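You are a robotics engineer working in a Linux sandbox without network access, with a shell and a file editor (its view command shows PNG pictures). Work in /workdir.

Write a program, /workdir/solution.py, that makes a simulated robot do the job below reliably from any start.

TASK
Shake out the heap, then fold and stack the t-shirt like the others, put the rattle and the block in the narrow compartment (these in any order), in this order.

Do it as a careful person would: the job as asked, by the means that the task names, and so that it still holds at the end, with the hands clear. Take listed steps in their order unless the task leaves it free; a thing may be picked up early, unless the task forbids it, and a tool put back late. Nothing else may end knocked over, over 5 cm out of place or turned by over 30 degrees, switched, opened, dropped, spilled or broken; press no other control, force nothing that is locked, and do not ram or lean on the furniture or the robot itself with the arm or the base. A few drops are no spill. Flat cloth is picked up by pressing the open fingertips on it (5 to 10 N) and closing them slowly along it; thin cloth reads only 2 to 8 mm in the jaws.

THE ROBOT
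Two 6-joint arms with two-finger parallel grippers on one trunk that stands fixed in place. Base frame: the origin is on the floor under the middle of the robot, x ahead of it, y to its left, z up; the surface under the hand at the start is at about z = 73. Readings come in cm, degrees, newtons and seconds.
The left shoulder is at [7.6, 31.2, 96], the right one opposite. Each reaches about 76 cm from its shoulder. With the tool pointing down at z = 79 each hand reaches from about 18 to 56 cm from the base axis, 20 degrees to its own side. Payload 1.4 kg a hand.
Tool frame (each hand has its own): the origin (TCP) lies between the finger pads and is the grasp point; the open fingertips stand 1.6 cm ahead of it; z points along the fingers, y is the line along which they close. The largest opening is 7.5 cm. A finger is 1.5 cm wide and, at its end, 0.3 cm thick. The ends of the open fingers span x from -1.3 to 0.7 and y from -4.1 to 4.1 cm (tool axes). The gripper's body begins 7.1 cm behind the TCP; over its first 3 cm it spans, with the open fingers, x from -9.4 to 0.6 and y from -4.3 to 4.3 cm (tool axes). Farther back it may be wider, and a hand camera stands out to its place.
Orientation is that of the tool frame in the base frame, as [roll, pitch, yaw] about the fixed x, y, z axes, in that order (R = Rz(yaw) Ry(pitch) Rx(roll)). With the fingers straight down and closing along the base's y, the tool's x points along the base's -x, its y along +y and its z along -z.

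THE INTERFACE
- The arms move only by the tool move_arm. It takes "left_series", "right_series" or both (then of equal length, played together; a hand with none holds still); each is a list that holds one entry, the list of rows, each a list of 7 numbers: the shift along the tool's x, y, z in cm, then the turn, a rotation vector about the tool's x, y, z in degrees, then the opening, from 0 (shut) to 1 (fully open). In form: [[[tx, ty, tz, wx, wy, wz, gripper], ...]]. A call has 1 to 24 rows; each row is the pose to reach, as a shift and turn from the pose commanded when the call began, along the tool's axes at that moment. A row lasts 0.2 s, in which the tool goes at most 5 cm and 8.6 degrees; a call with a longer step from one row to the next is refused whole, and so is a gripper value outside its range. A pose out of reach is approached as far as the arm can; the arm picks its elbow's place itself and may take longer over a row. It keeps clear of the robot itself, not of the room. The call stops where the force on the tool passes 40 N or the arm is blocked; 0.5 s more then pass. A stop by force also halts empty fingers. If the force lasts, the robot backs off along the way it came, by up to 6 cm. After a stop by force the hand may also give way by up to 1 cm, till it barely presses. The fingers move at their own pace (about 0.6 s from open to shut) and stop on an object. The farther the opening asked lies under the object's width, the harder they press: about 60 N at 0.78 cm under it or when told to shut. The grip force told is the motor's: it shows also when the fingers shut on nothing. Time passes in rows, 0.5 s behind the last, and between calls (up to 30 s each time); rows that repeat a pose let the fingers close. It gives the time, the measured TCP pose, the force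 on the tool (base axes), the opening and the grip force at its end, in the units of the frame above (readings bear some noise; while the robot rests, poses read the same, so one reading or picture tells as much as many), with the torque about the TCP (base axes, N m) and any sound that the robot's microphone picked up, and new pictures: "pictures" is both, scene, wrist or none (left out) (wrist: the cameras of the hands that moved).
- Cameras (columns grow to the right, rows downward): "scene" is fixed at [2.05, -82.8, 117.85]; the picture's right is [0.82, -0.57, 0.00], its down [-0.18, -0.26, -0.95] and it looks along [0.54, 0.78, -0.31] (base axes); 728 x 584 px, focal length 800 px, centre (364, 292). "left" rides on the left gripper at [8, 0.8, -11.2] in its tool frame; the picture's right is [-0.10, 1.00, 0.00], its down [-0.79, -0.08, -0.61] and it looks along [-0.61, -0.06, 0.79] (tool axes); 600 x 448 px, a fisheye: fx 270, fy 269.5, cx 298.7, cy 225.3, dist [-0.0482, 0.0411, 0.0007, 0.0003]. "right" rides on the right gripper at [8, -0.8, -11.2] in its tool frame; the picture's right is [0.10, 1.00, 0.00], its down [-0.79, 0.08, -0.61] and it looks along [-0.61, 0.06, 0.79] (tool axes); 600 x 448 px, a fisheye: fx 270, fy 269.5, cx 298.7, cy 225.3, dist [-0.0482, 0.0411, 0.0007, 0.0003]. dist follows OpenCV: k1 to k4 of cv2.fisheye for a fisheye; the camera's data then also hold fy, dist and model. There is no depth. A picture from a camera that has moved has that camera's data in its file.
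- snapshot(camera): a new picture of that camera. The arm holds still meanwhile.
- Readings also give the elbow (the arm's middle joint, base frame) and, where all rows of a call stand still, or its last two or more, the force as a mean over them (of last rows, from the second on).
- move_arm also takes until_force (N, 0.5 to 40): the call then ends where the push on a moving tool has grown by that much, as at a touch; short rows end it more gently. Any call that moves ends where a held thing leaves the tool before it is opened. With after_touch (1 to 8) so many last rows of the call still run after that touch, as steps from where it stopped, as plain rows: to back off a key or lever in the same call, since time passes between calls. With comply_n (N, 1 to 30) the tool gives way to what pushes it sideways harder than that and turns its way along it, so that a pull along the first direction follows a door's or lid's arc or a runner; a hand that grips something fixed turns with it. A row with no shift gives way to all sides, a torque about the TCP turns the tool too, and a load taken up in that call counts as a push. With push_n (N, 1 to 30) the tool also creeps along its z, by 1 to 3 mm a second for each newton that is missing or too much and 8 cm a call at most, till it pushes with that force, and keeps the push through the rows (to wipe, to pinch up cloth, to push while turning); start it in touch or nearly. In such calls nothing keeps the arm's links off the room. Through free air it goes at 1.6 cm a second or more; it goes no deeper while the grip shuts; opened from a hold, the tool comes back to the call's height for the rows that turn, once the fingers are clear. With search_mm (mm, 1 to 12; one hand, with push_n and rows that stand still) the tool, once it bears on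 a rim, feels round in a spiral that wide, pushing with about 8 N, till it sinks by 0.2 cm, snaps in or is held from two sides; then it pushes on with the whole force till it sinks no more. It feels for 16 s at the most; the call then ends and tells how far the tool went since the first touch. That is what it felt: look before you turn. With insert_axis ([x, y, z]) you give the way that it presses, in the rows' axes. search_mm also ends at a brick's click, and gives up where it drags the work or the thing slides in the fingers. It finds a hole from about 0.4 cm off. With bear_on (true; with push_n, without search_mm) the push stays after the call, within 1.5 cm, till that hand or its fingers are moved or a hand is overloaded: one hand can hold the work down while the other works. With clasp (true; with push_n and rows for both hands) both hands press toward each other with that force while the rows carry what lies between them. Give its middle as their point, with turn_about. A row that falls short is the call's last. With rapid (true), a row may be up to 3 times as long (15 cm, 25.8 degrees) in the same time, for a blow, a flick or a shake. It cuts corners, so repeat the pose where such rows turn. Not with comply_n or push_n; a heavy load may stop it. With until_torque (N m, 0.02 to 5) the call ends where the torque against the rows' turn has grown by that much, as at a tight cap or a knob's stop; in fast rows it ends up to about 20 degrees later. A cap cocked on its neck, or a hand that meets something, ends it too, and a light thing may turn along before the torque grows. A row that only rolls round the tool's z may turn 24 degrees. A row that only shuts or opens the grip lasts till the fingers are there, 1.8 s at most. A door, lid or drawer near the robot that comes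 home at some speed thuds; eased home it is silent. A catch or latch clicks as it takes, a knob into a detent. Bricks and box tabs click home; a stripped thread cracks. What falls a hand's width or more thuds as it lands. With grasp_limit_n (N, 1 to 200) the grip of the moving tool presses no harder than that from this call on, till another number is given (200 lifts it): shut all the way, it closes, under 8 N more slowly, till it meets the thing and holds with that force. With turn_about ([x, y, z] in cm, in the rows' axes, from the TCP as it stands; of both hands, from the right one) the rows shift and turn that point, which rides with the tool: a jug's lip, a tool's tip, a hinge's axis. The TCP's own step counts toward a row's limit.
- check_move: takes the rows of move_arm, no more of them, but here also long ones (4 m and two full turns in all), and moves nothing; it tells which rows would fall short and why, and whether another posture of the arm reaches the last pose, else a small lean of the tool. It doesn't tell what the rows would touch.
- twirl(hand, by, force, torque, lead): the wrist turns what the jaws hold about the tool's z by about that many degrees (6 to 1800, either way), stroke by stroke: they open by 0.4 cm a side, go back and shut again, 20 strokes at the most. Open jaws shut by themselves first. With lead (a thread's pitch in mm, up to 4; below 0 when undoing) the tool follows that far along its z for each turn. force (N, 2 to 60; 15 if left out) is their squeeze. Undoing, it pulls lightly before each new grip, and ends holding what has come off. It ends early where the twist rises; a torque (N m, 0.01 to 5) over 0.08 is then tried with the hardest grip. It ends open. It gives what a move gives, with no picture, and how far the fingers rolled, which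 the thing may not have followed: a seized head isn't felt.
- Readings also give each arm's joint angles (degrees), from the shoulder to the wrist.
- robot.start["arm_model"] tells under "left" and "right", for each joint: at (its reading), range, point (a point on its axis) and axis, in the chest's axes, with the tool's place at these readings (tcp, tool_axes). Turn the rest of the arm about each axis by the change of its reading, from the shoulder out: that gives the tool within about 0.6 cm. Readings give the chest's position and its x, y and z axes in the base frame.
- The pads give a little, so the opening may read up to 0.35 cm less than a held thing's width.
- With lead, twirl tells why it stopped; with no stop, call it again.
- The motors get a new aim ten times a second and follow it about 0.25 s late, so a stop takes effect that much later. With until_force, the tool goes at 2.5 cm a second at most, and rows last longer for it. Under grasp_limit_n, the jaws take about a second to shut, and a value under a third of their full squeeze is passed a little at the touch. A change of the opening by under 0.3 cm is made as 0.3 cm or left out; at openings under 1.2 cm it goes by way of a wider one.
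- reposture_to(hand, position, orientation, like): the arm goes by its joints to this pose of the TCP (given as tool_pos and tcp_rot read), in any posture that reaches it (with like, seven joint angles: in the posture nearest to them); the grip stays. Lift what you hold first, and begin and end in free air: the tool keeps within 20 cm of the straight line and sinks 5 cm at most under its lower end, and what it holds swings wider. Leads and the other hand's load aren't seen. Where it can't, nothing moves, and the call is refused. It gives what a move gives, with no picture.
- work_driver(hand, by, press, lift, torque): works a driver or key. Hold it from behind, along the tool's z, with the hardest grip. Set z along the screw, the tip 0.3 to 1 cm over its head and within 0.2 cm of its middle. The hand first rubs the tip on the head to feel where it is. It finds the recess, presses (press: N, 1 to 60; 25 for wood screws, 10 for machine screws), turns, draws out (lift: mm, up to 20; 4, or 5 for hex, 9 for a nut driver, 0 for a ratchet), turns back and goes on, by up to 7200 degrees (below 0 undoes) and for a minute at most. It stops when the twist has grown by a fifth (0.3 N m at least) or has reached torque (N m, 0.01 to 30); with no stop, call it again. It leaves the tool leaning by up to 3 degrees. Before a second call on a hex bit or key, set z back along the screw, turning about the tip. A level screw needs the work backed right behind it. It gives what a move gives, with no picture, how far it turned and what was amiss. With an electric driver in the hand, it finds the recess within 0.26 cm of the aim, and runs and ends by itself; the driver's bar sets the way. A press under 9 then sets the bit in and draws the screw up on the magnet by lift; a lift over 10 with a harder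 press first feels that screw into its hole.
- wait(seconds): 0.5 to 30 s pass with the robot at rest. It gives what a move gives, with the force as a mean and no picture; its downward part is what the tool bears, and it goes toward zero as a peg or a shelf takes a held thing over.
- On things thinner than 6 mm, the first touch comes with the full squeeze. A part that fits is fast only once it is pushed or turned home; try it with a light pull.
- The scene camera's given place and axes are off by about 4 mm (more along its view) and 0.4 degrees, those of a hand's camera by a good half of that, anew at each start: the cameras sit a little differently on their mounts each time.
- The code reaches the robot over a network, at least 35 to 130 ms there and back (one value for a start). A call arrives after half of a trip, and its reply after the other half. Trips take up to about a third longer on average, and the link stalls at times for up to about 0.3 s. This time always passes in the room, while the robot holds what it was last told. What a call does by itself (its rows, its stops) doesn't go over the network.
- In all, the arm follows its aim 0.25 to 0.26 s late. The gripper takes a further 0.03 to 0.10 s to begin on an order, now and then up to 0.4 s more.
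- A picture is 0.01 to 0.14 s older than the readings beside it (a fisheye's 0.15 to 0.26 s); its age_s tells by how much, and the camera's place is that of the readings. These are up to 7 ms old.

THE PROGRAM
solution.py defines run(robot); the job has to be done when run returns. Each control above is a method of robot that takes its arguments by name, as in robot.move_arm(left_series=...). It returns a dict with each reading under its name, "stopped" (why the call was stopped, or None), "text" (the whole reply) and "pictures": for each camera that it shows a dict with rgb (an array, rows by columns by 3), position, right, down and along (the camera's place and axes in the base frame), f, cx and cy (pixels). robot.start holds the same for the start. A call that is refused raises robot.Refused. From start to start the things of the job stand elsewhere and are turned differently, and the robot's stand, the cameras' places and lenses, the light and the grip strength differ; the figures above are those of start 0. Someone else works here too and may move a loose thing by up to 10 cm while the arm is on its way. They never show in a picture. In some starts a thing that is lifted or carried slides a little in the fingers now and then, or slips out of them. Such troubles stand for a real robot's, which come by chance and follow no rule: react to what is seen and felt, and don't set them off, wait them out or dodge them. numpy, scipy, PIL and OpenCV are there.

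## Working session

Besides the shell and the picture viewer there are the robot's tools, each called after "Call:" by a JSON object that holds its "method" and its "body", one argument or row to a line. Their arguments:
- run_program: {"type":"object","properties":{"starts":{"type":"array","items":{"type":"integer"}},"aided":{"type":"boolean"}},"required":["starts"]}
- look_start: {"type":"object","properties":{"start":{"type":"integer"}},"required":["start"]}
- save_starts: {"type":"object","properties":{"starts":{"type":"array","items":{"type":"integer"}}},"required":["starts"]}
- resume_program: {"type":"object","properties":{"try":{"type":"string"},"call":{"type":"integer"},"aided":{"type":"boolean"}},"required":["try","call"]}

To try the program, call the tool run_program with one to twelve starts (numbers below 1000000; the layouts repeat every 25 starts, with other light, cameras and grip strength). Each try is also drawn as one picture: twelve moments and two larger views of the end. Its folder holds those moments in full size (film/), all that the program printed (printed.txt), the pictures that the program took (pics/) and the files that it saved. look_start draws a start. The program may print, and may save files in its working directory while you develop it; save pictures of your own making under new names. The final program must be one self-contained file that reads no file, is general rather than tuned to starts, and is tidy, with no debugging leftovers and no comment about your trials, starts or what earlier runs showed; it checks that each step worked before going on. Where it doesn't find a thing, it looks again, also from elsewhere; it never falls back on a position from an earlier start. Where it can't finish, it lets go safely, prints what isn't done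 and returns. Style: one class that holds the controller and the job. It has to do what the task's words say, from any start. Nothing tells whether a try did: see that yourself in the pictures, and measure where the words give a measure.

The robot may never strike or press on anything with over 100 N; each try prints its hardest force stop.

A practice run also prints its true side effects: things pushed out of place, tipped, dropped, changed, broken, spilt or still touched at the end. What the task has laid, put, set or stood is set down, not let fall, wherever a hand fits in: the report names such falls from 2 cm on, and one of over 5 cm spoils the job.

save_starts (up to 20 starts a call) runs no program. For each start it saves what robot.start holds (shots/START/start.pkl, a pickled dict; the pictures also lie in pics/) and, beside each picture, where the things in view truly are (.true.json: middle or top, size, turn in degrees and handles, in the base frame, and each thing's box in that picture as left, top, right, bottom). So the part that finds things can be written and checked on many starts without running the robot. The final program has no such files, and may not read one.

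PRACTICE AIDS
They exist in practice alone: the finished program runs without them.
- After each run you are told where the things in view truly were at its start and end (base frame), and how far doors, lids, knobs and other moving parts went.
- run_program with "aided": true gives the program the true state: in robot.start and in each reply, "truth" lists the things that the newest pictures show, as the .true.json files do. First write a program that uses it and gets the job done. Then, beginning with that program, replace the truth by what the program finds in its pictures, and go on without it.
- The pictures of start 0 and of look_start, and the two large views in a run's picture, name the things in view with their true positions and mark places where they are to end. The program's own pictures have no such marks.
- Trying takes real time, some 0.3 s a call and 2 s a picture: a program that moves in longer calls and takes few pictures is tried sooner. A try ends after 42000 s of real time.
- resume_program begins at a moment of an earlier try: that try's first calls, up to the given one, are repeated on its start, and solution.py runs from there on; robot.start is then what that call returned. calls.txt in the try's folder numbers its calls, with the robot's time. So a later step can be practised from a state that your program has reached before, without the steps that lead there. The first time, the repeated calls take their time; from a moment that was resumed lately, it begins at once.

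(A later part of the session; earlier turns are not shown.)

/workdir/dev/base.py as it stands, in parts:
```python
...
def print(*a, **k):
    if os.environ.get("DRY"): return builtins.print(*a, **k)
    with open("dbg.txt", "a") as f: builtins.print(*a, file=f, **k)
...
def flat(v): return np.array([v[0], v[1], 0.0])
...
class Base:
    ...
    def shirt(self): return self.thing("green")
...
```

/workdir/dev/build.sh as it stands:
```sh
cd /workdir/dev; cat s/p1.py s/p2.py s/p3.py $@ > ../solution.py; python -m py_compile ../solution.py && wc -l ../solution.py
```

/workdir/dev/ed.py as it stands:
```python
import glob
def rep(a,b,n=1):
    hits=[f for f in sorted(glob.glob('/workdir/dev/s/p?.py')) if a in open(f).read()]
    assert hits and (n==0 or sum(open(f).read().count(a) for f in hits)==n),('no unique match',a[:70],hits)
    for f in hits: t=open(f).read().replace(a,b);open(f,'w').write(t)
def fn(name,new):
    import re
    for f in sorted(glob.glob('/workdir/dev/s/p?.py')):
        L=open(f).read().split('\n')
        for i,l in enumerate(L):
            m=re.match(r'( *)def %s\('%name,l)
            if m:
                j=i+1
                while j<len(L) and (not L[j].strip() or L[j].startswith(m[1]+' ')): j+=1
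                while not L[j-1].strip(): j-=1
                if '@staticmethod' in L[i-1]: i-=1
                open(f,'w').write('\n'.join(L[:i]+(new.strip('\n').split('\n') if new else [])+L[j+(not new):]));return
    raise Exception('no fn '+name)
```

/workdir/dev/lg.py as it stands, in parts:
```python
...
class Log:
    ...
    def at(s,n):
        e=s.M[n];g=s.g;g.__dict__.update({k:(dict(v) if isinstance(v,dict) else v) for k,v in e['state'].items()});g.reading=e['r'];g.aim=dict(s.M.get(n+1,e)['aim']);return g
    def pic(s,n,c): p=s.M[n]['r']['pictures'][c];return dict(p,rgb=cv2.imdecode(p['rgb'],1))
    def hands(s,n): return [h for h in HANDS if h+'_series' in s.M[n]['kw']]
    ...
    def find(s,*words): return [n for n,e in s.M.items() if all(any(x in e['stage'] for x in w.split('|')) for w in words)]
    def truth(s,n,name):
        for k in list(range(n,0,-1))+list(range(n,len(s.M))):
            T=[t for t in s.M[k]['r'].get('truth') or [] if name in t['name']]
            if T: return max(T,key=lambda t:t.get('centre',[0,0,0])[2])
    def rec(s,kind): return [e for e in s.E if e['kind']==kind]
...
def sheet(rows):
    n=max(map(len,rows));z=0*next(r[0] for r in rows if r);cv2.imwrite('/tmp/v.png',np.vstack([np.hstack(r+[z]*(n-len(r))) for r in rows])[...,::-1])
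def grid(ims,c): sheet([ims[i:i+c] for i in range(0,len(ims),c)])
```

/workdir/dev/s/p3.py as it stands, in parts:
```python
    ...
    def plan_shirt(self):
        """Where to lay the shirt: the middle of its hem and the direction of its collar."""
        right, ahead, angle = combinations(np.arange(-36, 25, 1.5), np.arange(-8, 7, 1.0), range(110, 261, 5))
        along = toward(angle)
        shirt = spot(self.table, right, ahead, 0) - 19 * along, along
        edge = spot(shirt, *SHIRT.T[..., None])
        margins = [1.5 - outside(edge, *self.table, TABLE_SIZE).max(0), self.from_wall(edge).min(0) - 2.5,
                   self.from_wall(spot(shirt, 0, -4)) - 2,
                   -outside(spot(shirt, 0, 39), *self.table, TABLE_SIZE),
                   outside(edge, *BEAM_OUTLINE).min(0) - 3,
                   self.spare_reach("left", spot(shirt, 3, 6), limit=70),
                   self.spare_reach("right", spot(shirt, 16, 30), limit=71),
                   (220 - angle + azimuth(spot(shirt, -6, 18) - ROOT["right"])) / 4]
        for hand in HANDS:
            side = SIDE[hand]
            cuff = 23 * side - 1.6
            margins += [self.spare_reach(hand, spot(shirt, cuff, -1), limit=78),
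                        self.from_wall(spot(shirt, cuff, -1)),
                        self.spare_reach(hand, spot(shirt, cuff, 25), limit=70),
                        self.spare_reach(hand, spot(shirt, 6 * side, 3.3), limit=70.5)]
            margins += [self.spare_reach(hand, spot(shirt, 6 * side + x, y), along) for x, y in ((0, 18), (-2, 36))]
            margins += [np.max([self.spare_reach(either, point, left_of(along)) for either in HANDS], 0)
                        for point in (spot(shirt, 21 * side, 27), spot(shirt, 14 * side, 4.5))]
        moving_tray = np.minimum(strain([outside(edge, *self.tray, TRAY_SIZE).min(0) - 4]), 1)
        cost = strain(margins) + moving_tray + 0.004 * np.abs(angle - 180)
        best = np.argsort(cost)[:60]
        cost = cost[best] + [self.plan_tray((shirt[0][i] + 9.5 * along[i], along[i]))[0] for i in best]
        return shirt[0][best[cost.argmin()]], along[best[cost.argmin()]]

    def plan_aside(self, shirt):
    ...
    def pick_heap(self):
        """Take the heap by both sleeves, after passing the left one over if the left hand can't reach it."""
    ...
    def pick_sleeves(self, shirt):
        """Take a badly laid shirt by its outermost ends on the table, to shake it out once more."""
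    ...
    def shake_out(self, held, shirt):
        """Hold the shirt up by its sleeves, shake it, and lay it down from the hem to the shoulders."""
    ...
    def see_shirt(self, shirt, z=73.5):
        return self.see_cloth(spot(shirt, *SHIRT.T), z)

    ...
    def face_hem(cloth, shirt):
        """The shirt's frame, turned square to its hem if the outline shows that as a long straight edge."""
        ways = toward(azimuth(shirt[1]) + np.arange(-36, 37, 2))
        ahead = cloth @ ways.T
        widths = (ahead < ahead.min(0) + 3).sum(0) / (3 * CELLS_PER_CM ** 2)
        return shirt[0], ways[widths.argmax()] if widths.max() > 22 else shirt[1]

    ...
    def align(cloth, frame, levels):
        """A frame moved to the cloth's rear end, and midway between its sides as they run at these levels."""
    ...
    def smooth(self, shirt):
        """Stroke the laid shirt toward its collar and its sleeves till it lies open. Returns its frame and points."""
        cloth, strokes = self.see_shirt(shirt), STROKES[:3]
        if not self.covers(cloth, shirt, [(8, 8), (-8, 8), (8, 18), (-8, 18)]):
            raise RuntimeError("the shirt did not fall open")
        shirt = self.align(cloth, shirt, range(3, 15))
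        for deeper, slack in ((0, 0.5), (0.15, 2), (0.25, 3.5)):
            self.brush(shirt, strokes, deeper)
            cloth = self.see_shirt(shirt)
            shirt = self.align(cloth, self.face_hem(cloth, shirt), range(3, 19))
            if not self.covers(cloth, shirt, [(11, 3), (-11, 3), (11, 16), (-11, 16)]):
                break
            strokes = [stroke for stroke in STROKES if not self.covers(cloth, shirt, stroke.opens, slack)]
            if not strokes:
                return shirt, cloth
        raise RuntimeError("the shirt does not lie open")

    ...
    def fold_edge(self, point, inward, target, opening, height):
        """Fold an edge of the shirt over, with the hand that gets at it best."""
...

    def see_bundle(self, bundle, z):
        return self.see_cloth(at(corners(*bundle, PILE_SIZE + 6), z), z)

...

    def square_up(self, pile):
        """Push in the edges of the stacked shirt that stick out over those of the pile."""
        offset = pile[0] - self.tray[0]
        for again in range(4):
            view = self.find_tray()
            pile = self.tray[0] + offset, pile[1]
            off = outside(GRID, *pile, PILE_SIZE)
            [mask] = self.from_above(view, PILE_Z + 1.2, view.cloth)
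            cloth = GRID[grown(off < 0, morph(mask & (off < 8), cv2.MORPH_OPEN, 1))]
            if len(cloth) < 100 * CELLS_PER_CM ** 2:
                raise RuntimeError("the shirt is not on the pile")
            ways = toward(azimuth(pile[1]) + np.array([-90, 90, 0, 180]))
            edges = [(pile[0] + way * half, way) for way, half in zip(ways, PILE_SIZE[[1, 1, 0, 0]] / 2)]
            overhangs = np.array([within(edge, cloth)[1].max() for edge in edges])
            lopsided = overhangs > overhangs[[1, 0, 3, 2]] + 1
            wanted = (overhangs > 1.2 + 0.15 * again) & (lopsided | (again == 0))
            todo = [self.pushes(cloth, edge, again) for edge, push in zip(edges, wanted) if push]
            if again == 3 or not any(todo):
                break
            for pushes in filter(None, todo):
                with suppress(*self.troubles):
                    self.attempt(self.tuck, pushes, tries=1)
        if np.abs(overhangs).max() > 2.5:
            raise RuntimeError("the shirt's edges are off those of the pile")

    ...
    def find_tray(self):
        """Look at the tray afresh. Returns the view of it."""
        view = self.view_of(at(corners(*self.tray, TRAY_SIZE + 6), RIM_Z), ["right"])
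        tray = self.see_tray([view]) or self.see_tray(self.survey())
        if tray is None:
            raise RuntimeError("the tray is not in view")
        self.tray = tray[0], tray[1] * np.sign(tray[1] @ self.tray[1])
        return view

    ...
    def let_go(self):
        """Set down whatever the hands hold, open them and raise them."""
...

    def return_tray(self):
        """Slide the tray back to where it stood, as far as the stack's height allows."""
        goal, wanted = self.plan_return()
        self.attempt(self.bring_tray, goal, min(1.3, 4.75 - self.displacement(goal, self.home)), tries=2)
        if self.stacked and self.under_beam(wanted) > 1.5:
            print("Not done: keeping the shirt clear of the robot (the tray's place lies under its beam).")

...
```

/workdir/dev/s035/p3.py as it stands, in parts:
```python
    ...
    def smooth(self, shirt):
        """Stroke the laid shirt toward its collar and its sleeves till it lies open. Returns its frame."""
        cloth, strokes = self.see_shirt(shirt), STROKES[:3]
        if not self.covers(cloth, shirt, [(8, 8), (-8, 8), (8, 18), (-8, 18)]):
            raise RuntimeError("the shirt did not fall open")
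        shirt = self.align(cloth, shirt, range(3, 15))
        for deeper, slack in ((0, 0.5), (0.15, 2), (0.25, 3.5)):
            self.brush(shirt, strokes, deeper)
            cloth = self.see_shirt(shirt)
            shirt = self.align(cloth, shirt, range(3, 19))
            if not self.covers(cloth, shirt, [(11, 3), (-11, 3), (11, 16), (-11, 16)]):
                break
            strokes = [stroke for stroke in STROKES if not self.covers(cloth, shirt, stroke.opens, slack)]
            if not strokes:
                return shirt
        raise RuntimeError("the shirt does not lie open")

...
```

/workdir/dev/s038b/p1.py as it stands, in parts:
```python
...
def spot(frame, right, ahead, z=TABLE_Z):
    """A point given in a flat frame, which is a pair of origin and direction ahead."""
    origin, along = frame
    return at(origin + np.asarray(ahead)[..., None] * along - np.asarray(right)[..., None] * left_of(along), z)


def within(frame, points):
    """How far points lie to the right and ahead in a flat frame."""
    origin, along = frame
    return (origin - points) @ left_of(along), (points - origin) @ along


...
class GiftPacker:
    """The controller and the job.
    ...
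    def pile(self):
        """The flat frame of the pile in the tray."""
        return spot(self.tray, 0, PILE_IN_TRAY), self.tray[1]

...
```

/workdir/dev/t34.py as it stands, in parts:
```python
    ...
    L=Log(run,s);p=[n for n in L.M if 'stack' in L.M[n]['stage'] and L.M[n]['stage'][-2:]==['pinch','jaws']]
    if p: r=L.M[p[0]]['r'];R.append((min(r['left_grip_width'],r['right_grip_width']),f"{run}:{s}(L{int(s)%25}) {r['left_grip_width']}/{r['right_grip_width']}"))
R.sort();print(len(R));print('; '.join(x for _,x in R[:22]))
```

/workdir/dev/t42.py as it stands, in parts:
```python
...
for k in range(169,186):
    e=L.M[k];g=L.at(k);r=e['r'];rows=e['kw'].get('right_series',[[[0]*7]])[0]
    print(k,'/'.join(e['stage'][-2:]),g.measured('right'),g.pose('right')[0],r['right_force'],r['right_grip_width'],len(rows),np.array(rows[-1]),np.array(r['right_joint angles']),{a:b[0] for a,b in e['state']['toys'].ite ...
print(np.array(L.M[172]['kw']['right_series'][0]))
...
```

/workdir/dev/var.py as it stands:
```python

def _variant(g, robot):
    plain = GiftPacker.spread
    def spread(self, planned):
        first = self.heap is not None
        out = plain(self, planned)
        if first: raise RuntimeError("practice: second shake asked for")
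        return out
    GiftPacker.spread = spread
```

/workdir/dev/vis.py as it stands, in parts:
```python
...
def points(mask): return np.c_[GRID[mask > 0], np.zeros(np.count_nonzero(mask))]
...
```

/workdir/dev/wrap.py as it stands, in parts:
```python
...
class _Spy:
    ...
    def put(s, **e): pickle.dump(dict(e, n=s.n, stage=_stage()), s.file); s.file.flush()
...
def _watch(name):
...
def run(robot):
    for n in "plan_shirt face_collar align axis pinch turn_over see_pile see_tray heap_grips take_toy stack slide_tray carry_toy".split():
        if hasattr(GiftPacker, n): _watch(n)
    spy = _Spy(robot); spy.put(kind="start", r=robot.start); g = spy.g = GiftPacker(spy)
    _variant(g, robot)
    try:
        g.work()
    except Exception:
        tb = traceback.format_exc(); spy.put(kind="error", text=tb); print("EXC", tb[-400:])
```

View /tmp/v.png

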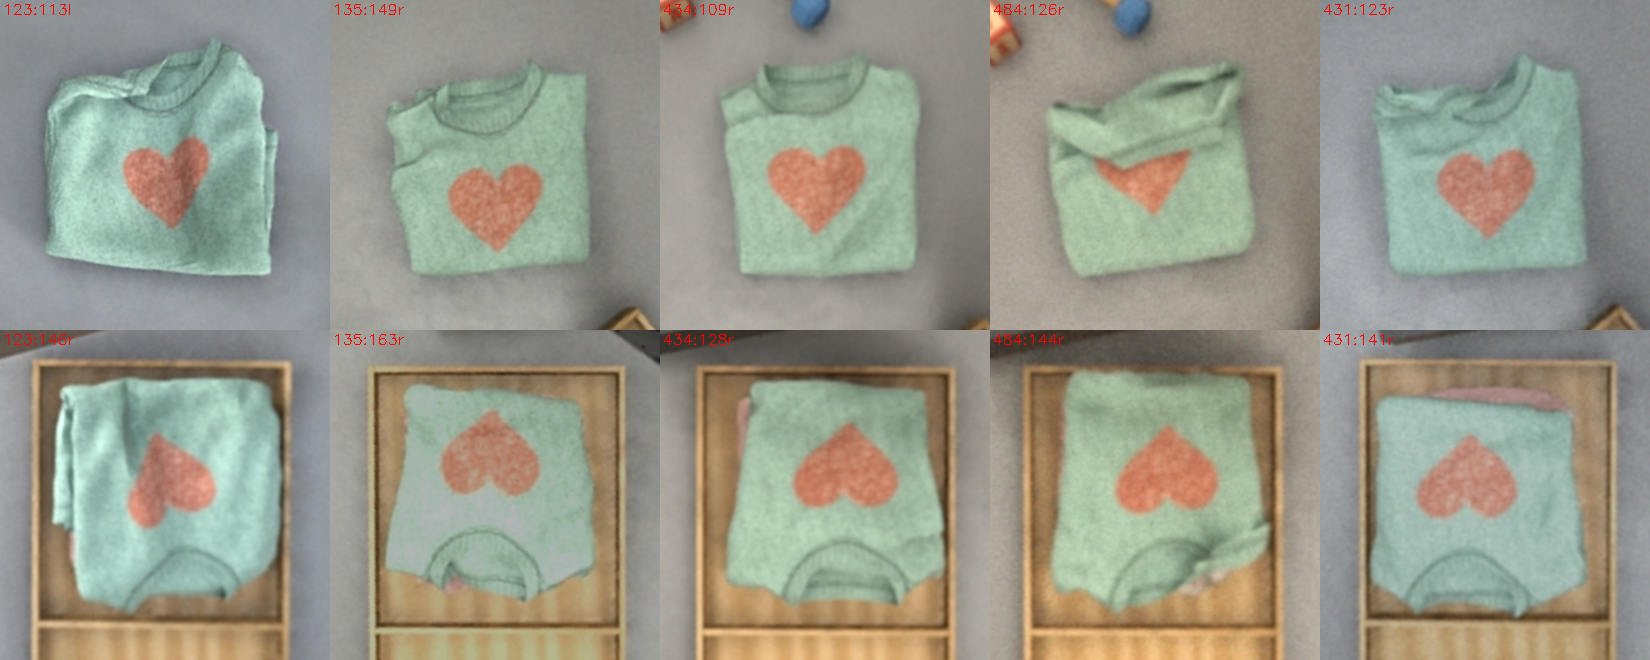

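```bash
cd /workdir/dev; export OMP_NUM_THREADS=1; python - <<'E'
from ed import *
fn('spread','''
    def spread(self, planned):
        """Shake the shirt out and lay it flat. Returns its frame."""
        self.shake_out(self.pick_heap() if self.heap is not None else self.pick_sleeves(planned), planned)
        return self.smooth(planned)
''')
rep("till it lies open. Returns its frame and points.","till it lies open. Returns its frame.")
rep("                return shirt, cloth\n","                return shirt\n")
E
cat > mkres.py <<'E'
"""mkres.py RUN START CALL body.py: var.py that takes the controller's state from a log and runs body"""
from lg import *
import base64
L=Log(sys.argv[1],sys.argv[2]);n=int(sys.argv[3]);st=dict(L.E[0]['r']);st['pictures']={c:dict(p,rgb=None) for c,p in st['pictures'].items()}
op={}
for k in range(1,n+1):
    for h in L.hands(k): op[h]=L.M[k]['kw'][h+'_series'][0][-1][6]
S=dict(start=st,state=L.M[n]['state'],aim=L.M[n+1]['aim'],opening=op,plan=L.rec('plan_shirt')[0]['out'])
open('var.py','w').write('''
import base64
_S=pickle.loads(base64.b64decode(%r))
%s
def run(robot):
    for n in "align pinch".split(): _watch(n)
    spy=_Spy(robot);spy.start=_S['start'];spy.put(kind="start",r=spy.start);spy.put(kind="plan_shirt",out=_S['plan']);g=spy.g=GiftPacker(spy)
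    g.__dict__.update(_S['state']);g.reading=robot.start;g.aim=dict(_S['aim']);g.opening=dict(_S['opening']);g.home=g.tray
    try: body(g,_S['plan'])
    except Exception: print(traceback.format_exc()[-500:])
'''%(base64.b64encode(pickle.dumps(S)),open(sys.argv[4]).read()))
E
cat > bA.py <<'E'
def collar_down(self, shirt):
    cloth = self.see_shirt(shirt)
    along = self.face_hem(cloth, shirt)[1]
    frame = self.align(cloth, (shirt[0], along), range(3, 19))
    x, y = within(frame, cloth)
    top = y[np.abs(x) < 3].max()
    if top > 31:
        self.fold_edge(spot(frame, 0, top - 6), -frame[1], spot(frame, 0, 56 - top, 75.5), 0.5, 8)
GiftPacker.collar_down = collar_down
def body(g, plan):
    for i in range(3):
        g.collar_down(plan)
        try: g.spread(plan); print('open')
        except RuntimeError as e: print(e); g.let_go()
E
python mkres.py 039 500 72 bA.py; bash build.sh wrap.py var.py
```

```text
1790 ../solution.py
```

Call:
{"method": "resume_program", "body": {
  "try": "039_start500",
  "call": 72,
  "aided": true
}}

```text
start 500: the program ran to its end; ended at 556 s after 172 calls; force stops 0; side effects: none; picture: runs/040_start500/film.png
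truly, at the start (base frame, cm): green baby t-shirt middle [44.4, 3.1, 75.3], its own corners (two of the hem, then the upper outer ends) [[35.4, 2.1, 73.2], [41.7, -4.5, 74.5], [49.0, -6.2, 74.1], [41.9, 13.6, 73.1]], the middle of its top edge [54.7, -1.3, 74.5], 24% lying open; rattle middle [42.5, 17.4, 74.6], turned -37.0 degrees; narrow compartment top [62.3, -28.6, 73.6], turned -84.0 degrees; block middle [57.9, 27.3, 74.9], turned 166.0 degrees; folded baby t-shirt middle [44.7, -30.8, 76.6], turned -83.0 degrees; folded baby t-shirt middle [45.2, -29.9, 74.6], turned -86.0 degrees; wooden gift tray middle [49.5, -29.9, 74.3], turned -84.0 degrees
truly, at the end (base frame, cm): green baby t-shirt middle [50.4, 10.4, 73.5], its own corners (two of the hem, then the upper outer ends) [[72.4, 18.4, 74.2], [62.8, -6.9, 73.9], [36.6, -8.0, 73.4], [45.6, 33.1, 73.1]], the middle of its top edge [49.3, 10.8, 73.2], 72% lying open; rattle middle [43.6, 45.8, 74.6], turned 19.0 degrees; narrow compartment top [62.3, -28.6, 73.6], turned -84.0 degrees; block middle [56.0, 40.0, 74.9], turned -161.0 degrees
truly, parts that move: light switch rocker turns from -7 (shut) to 7 (open) degrees: -7 at the start, -7 to -7 on the way, -7 at the end
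the shirt does not lie open
the shirt does not lie open
the shirt does not lie open
```

```bash
cd /workdir/dev; cp final_035.py ../solution.py; export OMP_NUM_THREADS=1; cat > sm2.py <<'E'
from lg import *
ims=[]
for a in sys.argv[1].split(','):
    L=Log(*a.split(':'));plan=L.rec('plan_shirt')[0]['out']
    for n in [n for n in L.find('look') if n+1 not in L.find('look')][:int(sys.argv[2])]:
        im,P=L.top(n,(spot(plan,0,19),plan[1]),73.5,32,200);cv2.putText(im,L.M[n]['stage'][0][:8],(2,194),0,.4,(255,0,0),1);ims.append(im)
grid(ims,int(sys.argv[3]))
E
python sm2.py 040:500 12 6
```

```text
(no output)
```

View /tmp/v.png

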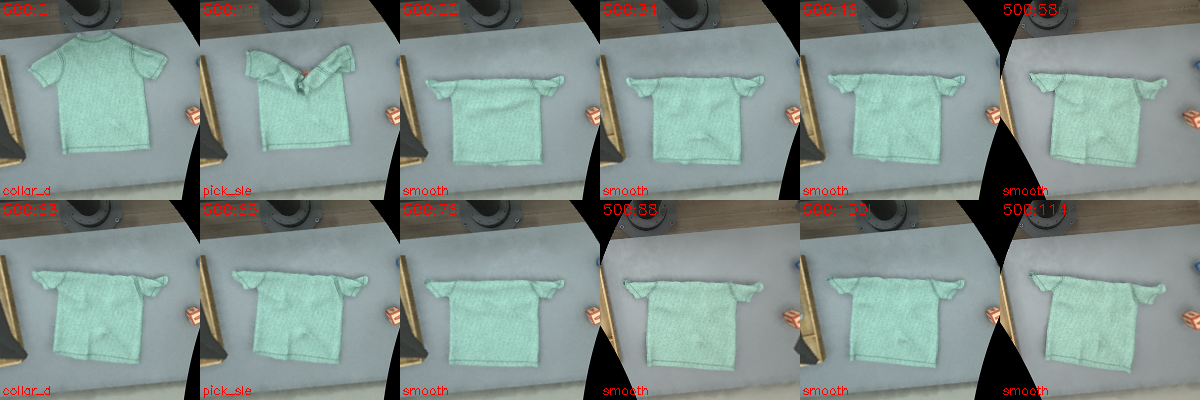

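```bash
cd /workdir/dev; export OMP_NUM_THREADS=1; python - <<'E'
from lg import *
rows=[[],[],[]]
for s in ('504','510','515','519','513','534'):
    L=Log('039',s);N=L.find('see_bundle','look');n=N[-1];g=L.at(n);ax=[e for e in L.rec('axis') if 'stack' in e['stage']][0]['out'][0]
    rows[0].append(L.top(n,(spot(ax,0,10),ax[1]),75,16,300)[0])
    for r,n in ((1,L.find('square_up','look')[-1]),(2,L.find('return_tray','look')[-1])):
        T=[e for e in L.rec('see_tray') if e['n']>=n][0]['out'];g=L.at(n);g.tray=(T[0],T[1]*np.sign(T[1]@g.tray[1]));p=g.pile();rows[r].append(L.top(n,(p[0],-p[1]),79,16,300)[0])
        t=L.truth(n,'green');print(s,r,np.round(within(p,np.array(t['centre'])),1),t['top_z'],end=' | ')
    print()
sheet(rows)
E
```

```text
504 1 [ 0.9 -2.1] 81.8 | 504 2 [ 1.2 -2.2] 81.8 | 
510 1 [ 0.4 -2.3] 81.8 | 510 2 [ 0.5 -2.6] 81.8 | 
515 1 [ 1.  -0.4] 81.6 | 515 2 [ 1.3 -0.9] 81.6 | 
519 1 [0.8 1.3] 82.4 | 519 2 [2.  1.6] 82.4 | 
513 1 [ 0.6 -2.1] 83.7 | 513 2 [ 0.3 -2.2] 83.7 | 
534 1 [-0.2 -3. ] 81.8 | 534 2 [-0.3 -3.3] 82.3 | 
```

View /tmp/v.png

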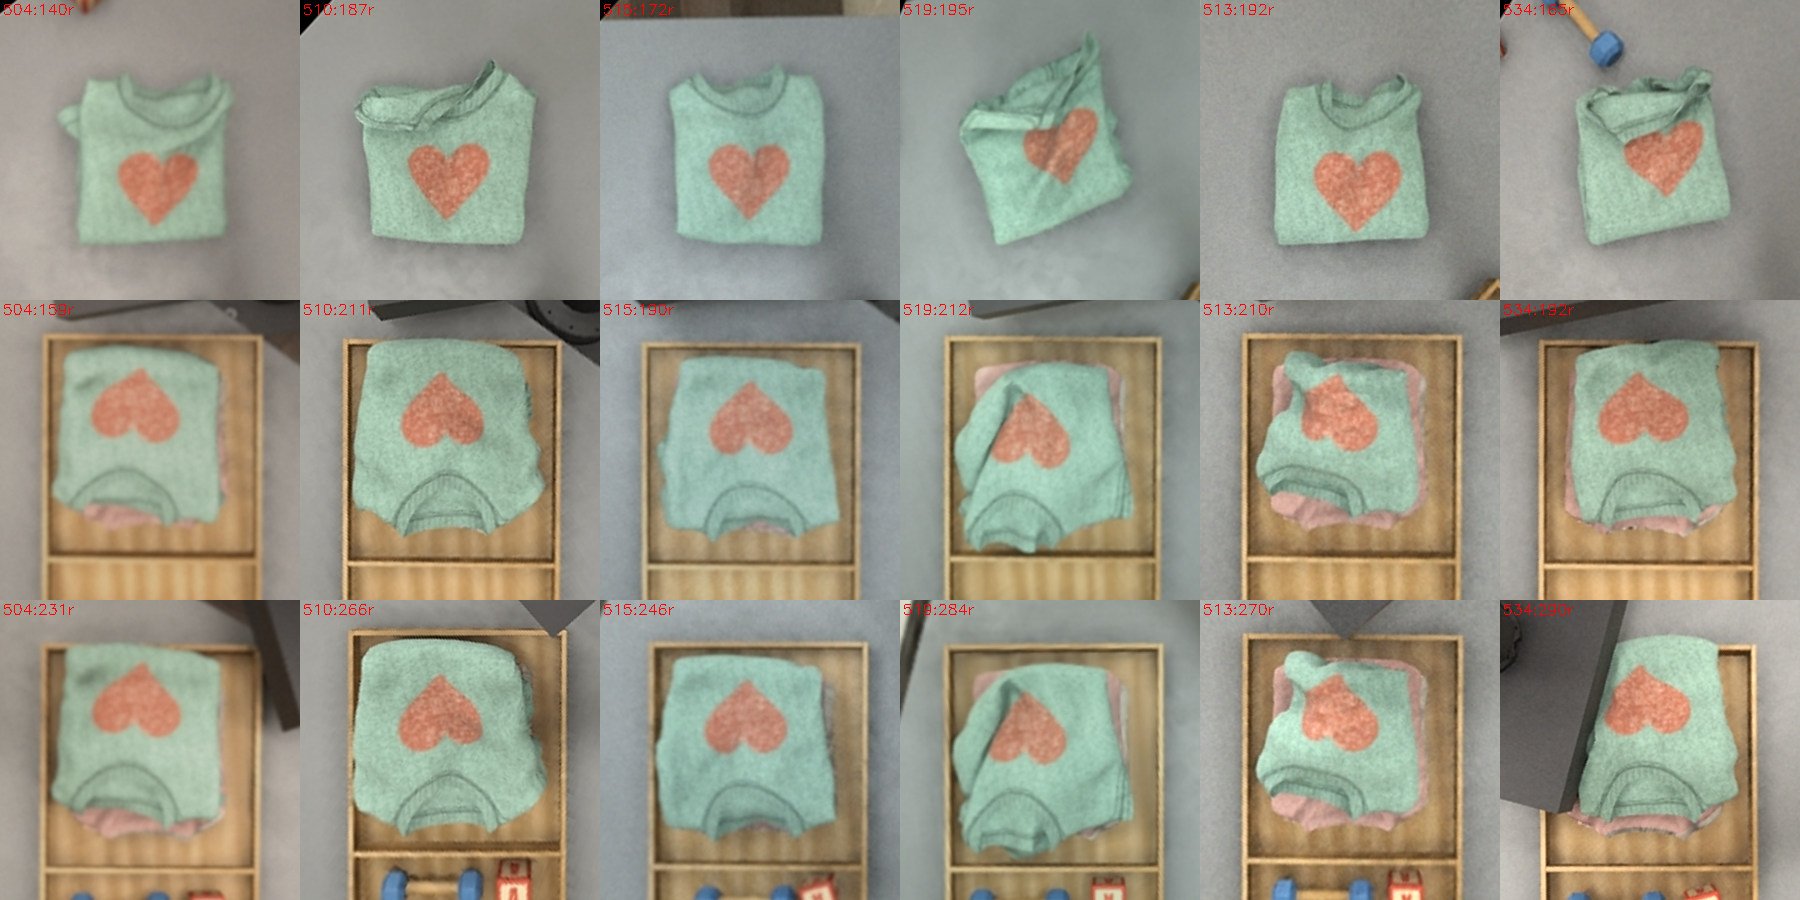

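```bash
cd /workdir/dev; export OMP_NUM_THREADS=1; python - <<'E'
from lg import *
L=Log('039','513');ims=[]
for n in range(192,226):
    e=L.M[n];r=e['r'];t=[t for t in r.get('truth') or [] if 'green' in t['name']]
    print(n,'.'.join(e['stage']),len(e['kw'].get('left_series',e['kw'].get('right_series'))[0]),'w %.2f %.2f'%(r['left_grip_width'],r['right_grip_width']),np.round(r['left_tool_pos']),np.round(r['right_tool_pos']),r['stopped'] or '',[k for k in r if 'reach' in k] or '',(t[0]['centre'],t[0]['top_z']) if t else '')
    if n<=210:
      for c in ('scene','left','right'):
        if c in (r.get('pictures') or {}) and (n>195):
            im=cv2.resize(L.pic(n,c)['rgb'],(360,270));cv2.putText(im,f'{n}{c}',(2,14),0,.5,(255,0,0),1);ims.append(im)
print(len(ims));grid(ims[:25],5)
E
```

```text
192 stack.see_bundle.see_cloth.view_of.look 1 w 0.00 0.00 [ 25.  39. 104.] [ 58. -18. 108.]   ([59.5, -10.2, 75.1], 78.0)
193 stack.pinch.reach.travel 16 w 6.78 6.78 [49. -8. 83.] [ 57. -17.  83.]   ([59.5, -10.2, 75.1], 78.0)
194 stack.pinch.lower 8 w 6.78 6.78 [50. -9. 76.] [ 58. -17.  75.]   ([59.7, -10.4, 74.6], 77.4)
195 stack.pinch.jaws 1 w 0.58 0.90 [51. -9. 76.] [ 58. -17.  75.]   ([58.5, -10.5, 74.8], 77.7)
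196 stack 24 w 0.54 0.86 [ 47. -26. 100.] [ 49. -37. 100.]   ([50.8, -32.7, 95.3], 102.2)
197 stack 3 w 0.54 0.86 [ 44. -34. 100.] [ 44. -44.  99.]   ([46.5, -40.1, 95.0], 101.7)
198 stack 12 w 0.54 0.86 [ 28. -32.  82.] [ 28. -41.  81.]   ([31.5, -37.6, 79.8], 83.6)
199 stack.settle 1 w 0.54 0.86 [ 28. -32.  82.] [ 28. -41.  81.]   ([31.3, -37.5, 79.6], 83.4)
200 stack.release.jaws 1 w 3.33 3.33 [ 28. -32.  82.] [ 27. -40.  81.]   ([31.3, -37.6, 79.8], 83.7)
201 stack.release 5 w 3.33 3.36 [ 24. -29.  89.] [ 23. -41.  90.]   ([30.6, -37.6, 80.0], 83.7)
202 stack.release.shake_off.jaws 1 w 0.00 0.00 [ 24. -29.  89.] [ 23. -41.  90.]   ([30.6, -37.6, 80.0], 83.7)
203 square_up.find_tray.view_of.reach.travel 24 w 0.00 0.00 [ 38.  31. 104.] [ 28. -35. 107.]   ([30.6, -37.6, 80.0], 83.7)
204 square_up.find_tray.view_of.reach.travel 7 w 0.00 0.00 [ 25.  40. 104.] [ 30. -30. 116.]   ([30.6, -37.6, 80.0], 83.7)
205 square_up.find_tray.view_of.look 1 w 0.00 0.00 [ 25.  39. 104.] [ 30. -30. 116.]   ([30.6, -37.6, 80.0], 83.7)
206 let_go.shift 1 w 0.00 0.00 [ 25.  39. 104.] [ 30. -30. 116.]   ([30.6, -37.6, 80.0], 83.7)
207 let_go.shift 1 w 0.00 0.00 [ 25.  39. 104.] [ 30. -30. 116.]   ([30.6, -37.6, 80.0], 83.7)
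208 let_go.shift 2 w 0.00 0.00 [ 25.  39. 111.] [ 30. -30. 123.]   ([30.6, -37.6, 80.0], 83.7)
209 square_up.find_tray.view_of.reach.travel 2 w 0.00 0.00 [ 25.  39. 104.] [ 29. -30. 116.]   ([30.6, -37.6, 80.0], 83.7)
210 square_up.find_tray.view_of.look 1 w 0.00 0.00 [ 25.  39. 105.] [ 29. -30. 116.]   ([30.6, -37.6, 80.0], 83.7)
211 let_go.shift 1 w 0.00 0.00 [ 25.  39. 104.] [ 29. -30. 116.]   ([30.6, -37.6, 80.0], 83.7)
212 let_go.shift 1 w 0.00 0.00 [ 25.  39. 104.] [ 30. -30. 116.]   ([30.6, -37.6, 80.0], 83.7)
213 let_go.shift 2 w 0.00 0.00 [ 25.  39. 111.] [ 29. -30. 123.]   ([30.6, -37.6, 80.0], 83.7)
214 let_go.shift 1 w 0.00 0.00 [ 25.  39. 111.] [ 29. -30. 123.]   ([30.6, -37.6, 80.0], 83.7)
215 let_go.shift 1 w 0.00 0.00 [ 25.  39. 111.] [ 29. -30. 123.]   ([30.6, -37.6, 80.0], 83.7)
216 let_go.shift 2 w 0.00 0.00 [ 25.  39. 118.] [ 29. -30. 129.]   ([30.6, -37.6, 80.0], 83.7)
217 find_tray.view_of.reach.travel 4 w 0.00 0.00 [ 25.  40. 104.] [ 29. -30. 116.]   ([30.6, -37.6, 80.0], 83.7)
218 find_tray.view_of.look 1 w 0.00 0.00 [ 25.  40. 104.] [ 29. -30. 116.]   ([30.6, -37.6, 80.0], 83.7)
219 pack_toys.pack_toy.carry_toy.reach.travel 23 w 0.00 7.49 [ 25.  40. 104.] [ 14. -65.  86.]   ([30.6, -37.6, 80.0], 83.7)
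220 pack_toys.pack_toy.carry_toy.look 1 w 0.00 7.49 [ 25.  40. 104.] [ 14. -65.  86.]   ([30.6, -37.6, 80.0], 83.7)
221 pack_toys.pack_toy.carry_toy.take_toy 2 w 0.00 6.78 [ 25.  40. 104.] [ 14. -66.  81.]   ([30.6, -37.6, 80.0], 83.7)
222 pack_toys.pack_toy.carry_toy.take_toy.settle 1 w 0.00 6.78 [ 25.  40. 104.] [ 14. -65.  80.]   ([30.6, -37.6, 80.0], 83.7)
223 pack_toys.pack_toy.carry_toy.take_toy.shift 5 w 0.00 6.78 [ 25.  40. 104.] [ 14. -66.  76.]   ([30.6, -37.6, 80.0], 83.7)
224 pack_toys.pack_toy.carry_toy.take_toy.jaws 1 w 0.00 3.74 [ 25.  40. 104.] [ 14. -66.  75.]   ([30.6, -37.6, 80.0], 83.7)
225 pack_toys.pack_toy.carry_toy.take_toy.shift 4 w 0.00 3.74 [ 25.  40. 104.] [ 14. -66.  83.]   ([30.6, -37.6, 80.0], 83.7)
11
```

View /tmp/v.png

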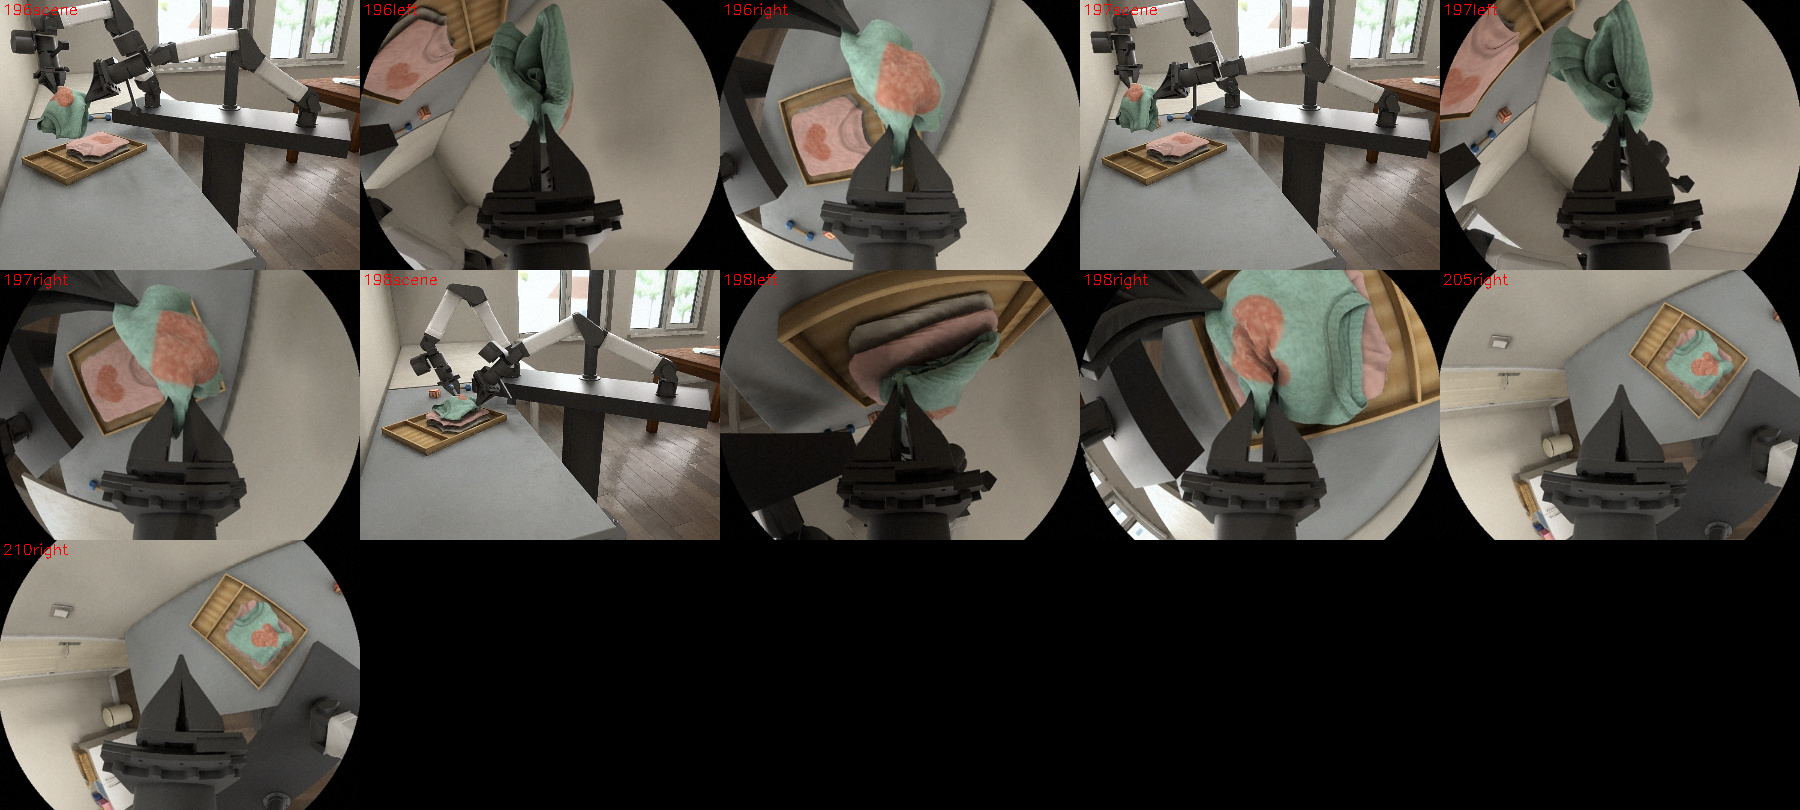

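```bash
cd /workdir/dev; export OMP_NUM_THREADS=1; cat judge.py; python judge.py 035 & python judge.py 036; wait
```

```text
"""judge.py RUN [starts]: measure the final tray from a run's own pictures (no log needed)"""
from lg import *
import json
run=sys.argv[1];S=sys.argv[2].split(',') if len(sys.argv)>2 else sorted((p.split('start')[1] for p in glob.glob(f'/workdir/runs/{run}_start*')),key=int)
START=Log('034','160').E[0]['r'];ims=[]
for s in S:
    D=f'/workdir/runs/{run}_start{s}/pics/';g=GiftPacker(SimpleNamespace(start=START,Refused=KeyError))
    F=sorted(f for f in os.listdir(D) if f.endswith('.json') and 'scene' not in f and not f.startswith('000'))
    def view(f):
        p={k:np.array(v) if isinstance(v,list) else v for k,v in json.load(open(D+f)).items()};p['rgb']=cv2.imread(D+f[:-4]+'png')[...,::-1].copy();h=f[4:-5]
        eye,A=g.mount[h];rot=Rotation.from_matrix(np.array([p['right'],p['down'],p['along']]).T@A).as_matrix();tip=p['position']-rot@eye
        g.reading=dict(START,**{h+'_tool_pos':tip+rot@TCP,h+'_tcp_rot':Rotation.from_matrix(rot).as_euler('xyz',degrees=True),h+'_grip_width':0.0})
        v=g.interpret(h,p);v.name=f[:-5];return v
    G=[]
    for f in F:
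        p=np.array(json.load(open(D+f))['position']);h=f[4:-5];last=next((x for x in G[::-1] if x[0]==h),None)
        if last and np.linalg.norm(last[1]-p)<.3 and int(f[:3])-int(last[2][-1][:3])==1: last[2].append(f)
        else: G.append((h,p,[f]))
    best=lambda x:min(map(view,x[2]),key=lambda v:v.glare)
    n=0;V=[]
    while n<len(G)-1 and G[n][0]=='left' and G[n+1][0]=='right' and n<18: n+=2
    V=[best(x) for x in G[:n]];heap=g.calibrate(V)['heap'];g.table=g.see_table(V,heap);V+=[best(x) for x in G[n:n+3]];g.calibrate(V);g.table=g.see_table(V,heap)
    home=g.see_tray([V[n]]) or g.see_tray(V);g.tray=home;p0=g.see_pile(V[n]);off=within(home,p0[0]);da=azimuth(p0[1])-azimuth(home[1])
    R=[x for x in G if x[0]=='right'];row=[];txt=[]
    def measure(v):
        t=g.see_tray([v]);t=t[0],t[1]*np.sign(t[1]@home[1]);fr=(spot(t,*off),toward(azimuth(t[1])+da))
        b=outside(GRID,*fr,PILE_SIZE);m=grown(b<0,morph(g.from_above(v,79.0,v.cloth)[0]&(b<8),cv2.MORPH_OPEN,1));c=GRID[filled(m.shape,outlines(m)[:1])];x,y=within(fr,c)
        ys=np.arange(y.min()+1,y.max()-1,.5);xs=np.arange(x.min()+1,x.max()-1,.5)
        P=[[-x[abs(y-k)<.3].min() for k in ys],[x[abs(y-k)<.3].max() for k in ys],[-y[abs(x-k)<.3].min() for k in xs]]
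        eye,ax=g.camera(v);W=310;u=(np.arange(W)-W/2)*42/W;c0=(spot(fr,0,4),fr[1])
        im=cv2.remap(v.picture['rgb'],to_pixels(v.picture,(spot(c0,u[None],-u[:,None],79)-eye)@ax.T),None,cv2.INTER_CUBIC).astype(float);im=np.clip(im*140/max(30,np.median(im)),0,255).astype(np.uint8)
        cv2.polylines(im,[np.int32([(W/2+a*W/42,W/2-b*W/42) for a,b in zip(*within(c0,corners(*fr,PILE_SIZE)))])],True,(255,255,0),1);cv2.putText(im,f'{s}:{v.name[:3]}',(2,14),0,.5,(255,0,0),1)
        return im,f"size {np.ptp(x):.1f}x{np.ptp(y):.1f} edges {np.array([-x.min()-9,x.max()-9,-y.min()-9.95,y.max()-9.95])} out {max(max(p)-np.median(p) for p in P):.1f} slant {np.degrees(np.arctan2(length(eye-fr[0]),eye[2]-79)):.0f}"
    end=best(R[-1]);near=next(v for v in map(best,R[-2::-1]) if g.camera(v)[0][2]>100)
    for v in (near,end):
        try: im,t=measure(v);ims.append(im);txt.append(t)
        except Exception as e: ims.append(np.zeros((310,310,3),np.uint8));txt.append(repr(e)[:40])
    print(s,' | '.join(txt),flush=True)
grid(ims,6)
400 size 18.7x20.4 edges [-0.2  0.8  0.5 -0. ] out 0.6 slant 4 | size 18.6x20.4 edges [-0.2  0.9  0.3  0.1] out 0.6 slant 3
412 size 17.2x19.4 edges [-0.6 -0.2 -0.6  0.1] out 1.0 slant 3 | size 17.1x19.0 edges [-0.7 -0.2 -1.   0.1] out 1.0 slant 19
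413 size 19.5x19.9 edges [ 1.2  0.3  1.4 -1.4] out 1.2 slant 12 | size 19.6x19.9 edges [ 1.2  0.4  1.2 -1.2] out 1.2 slant 12
401 size 17.6x19.9 edges [ 0.2 -0.6 -0.6  0.6] out 1.0 slant 4 | size 17.6x20.1 edges [ 0.2 -0.6 -0.7  0.9] out 1.0 slant 3
414 size 18.4x20.7 edges [0.2 0.3 0.2 0.6] out 0.6 slant 15 | size 18.3x21.0 edges [0.1 0.2 0.  1.1] out 0.7 slant 3
402 size 17.9x20.1 edges [-0.2  0.   0.8 -0.6] out 1.3 slant 3 | size 18.1x19.9 edges [-0.2  0.3  1.  -1. ] out 1.1 slant 23
415 size 17.6x19.0 edges [ 0.1 -0.5  1.7 -2.6] out 0.7 slant 13 | size 18.1x18.8 edges [-0.1  0.2  1.6 -2.6] out 0.8 slant 15
403 size 17.2x20.2 edges [-1.9  1.1  1.  -0.7] out 1.1 slant 4 | size 17.1x20.0 edges [-2.   1.1  1.  -0.9] out 1.0 slant 13
416 size 18.3x19.5 edges [-0.2  0.6 -0.1 -0.3] out 1.5 slant 12 | size 18.5x19.2 edges [-0.2  0.7 -0.3 -0.4] out 1.3 slant 21
404 size 19.1x20.1 edges [ 0.9  0.2  0.9 -0.6] out 1.1 slant 4 | size 19.3x20.2 edges [ 1.   0.3  0.8 -0.4] out 1.1 slant 6
417 size 19.7x19.1 edges [ 1.1  0.6 -0.8  0. ] out 0.9 slant 4 | size 19.7x19.3 edges [ 1.1  0.6 -0.9  0.3] out 0.9 slant 3
405 size 19.2x20.7 edges [ 0.3  0.9 -0.5  1.3] out 1.4 slant 3 | size 19.2x20.1 edges [ 0.2  1.  -0.7  1. ] out 1.5 slant 20
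418 size 18.2x20.0 edges [-0.2  0.4 -0.6  0.7] out 1.2 slant 3 | size 18.2x20.1 edges [-0.2  0.4 -0.9  1. ] out 1.0 slant 3
406 size 18.2x21.2 edges [-0.1  0.3  0.1  1.2] out 1.4 slant 5 | size 18.2x21.2 edges [-0.1  0.3  0.2  1.1] out 2.0 slant 5
419 size 17.1x19.1 edges [-1.3  0.3 -0.7 -0. ] out 0.9 slant 13 | size 17.3x19.5 edges [-1.2  0.5 -0.8  0.4] out 0.8 slant 6
407 size 17.8x18.8 edges [-0.2 -0.1 -0.7 -0.4] out 1.1 slant 4 | size 17.9x19.1 edges [-0.1 -0.1 -0.5 -0.3] out 1.0 slant 3
420 size 19.2x19.6 edges [ 1.   0.3  0.2 -0.5] out 0.9 slant 5 | size 19.3x19.7 edges [ 1.   0.3  0.4 -0.7] out 0.9 slant 4
408 size 18.0x19.4 edges [ 0.8 -0.8 -0.4 -0.1] out 0.8 slant 4 | size 18.1x19.4 edges [ 0.9 -0.8 -0.5 -0. ] out 0.8 slant 5
421 size 18.3x20.1 edges [ 1.2 -0.9 -0.2  0.4] out 0.8 slant 3 | size 18.1x19.9 edges [ 1.  -0.9  0.1 -0.1] out 0.7 slant 12
409 size 19.6x19.4 edges [ 0.3  1.3 -1.   0.5] out 4.9 slant 6 | size 19.4x19.5 edges [ 0.3  1.1 -1.   0.6] out 4.6 slant 7
422 size 19.6x18.5 edges [ 0.8  0.7  0.7 -2.1] out 0.9 slant 3 | size 19.7x18.6 edges [ 0.7  0.9  0.1 -1.4] out 0.9 slant 20
410 size 18.6x19.2 edges [ 0.3  0.4  0.3 -0.9] out 0.8 slant 3 | size 18.5x18.9 edges [ 0.3  0.2  0.  -1. ] out 0.8 slant 13
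423 size 18.0x20.6 edges [ 0.1 -0.   0.1  0.6] out 1.2 slant 15 | size 18.0x20.6 edges [ 0.1 -0.1 -0.   0.8] out 1.1 slant 13
411 size 17.0x19.0 edges [ 0.6 -1.6 -0.2 -0.7] out 1.2 slant 3 | size 17.0x18.7 edges [ 0.6 -1.6 -0.5 -0.7] out 1.2 slant 3
```

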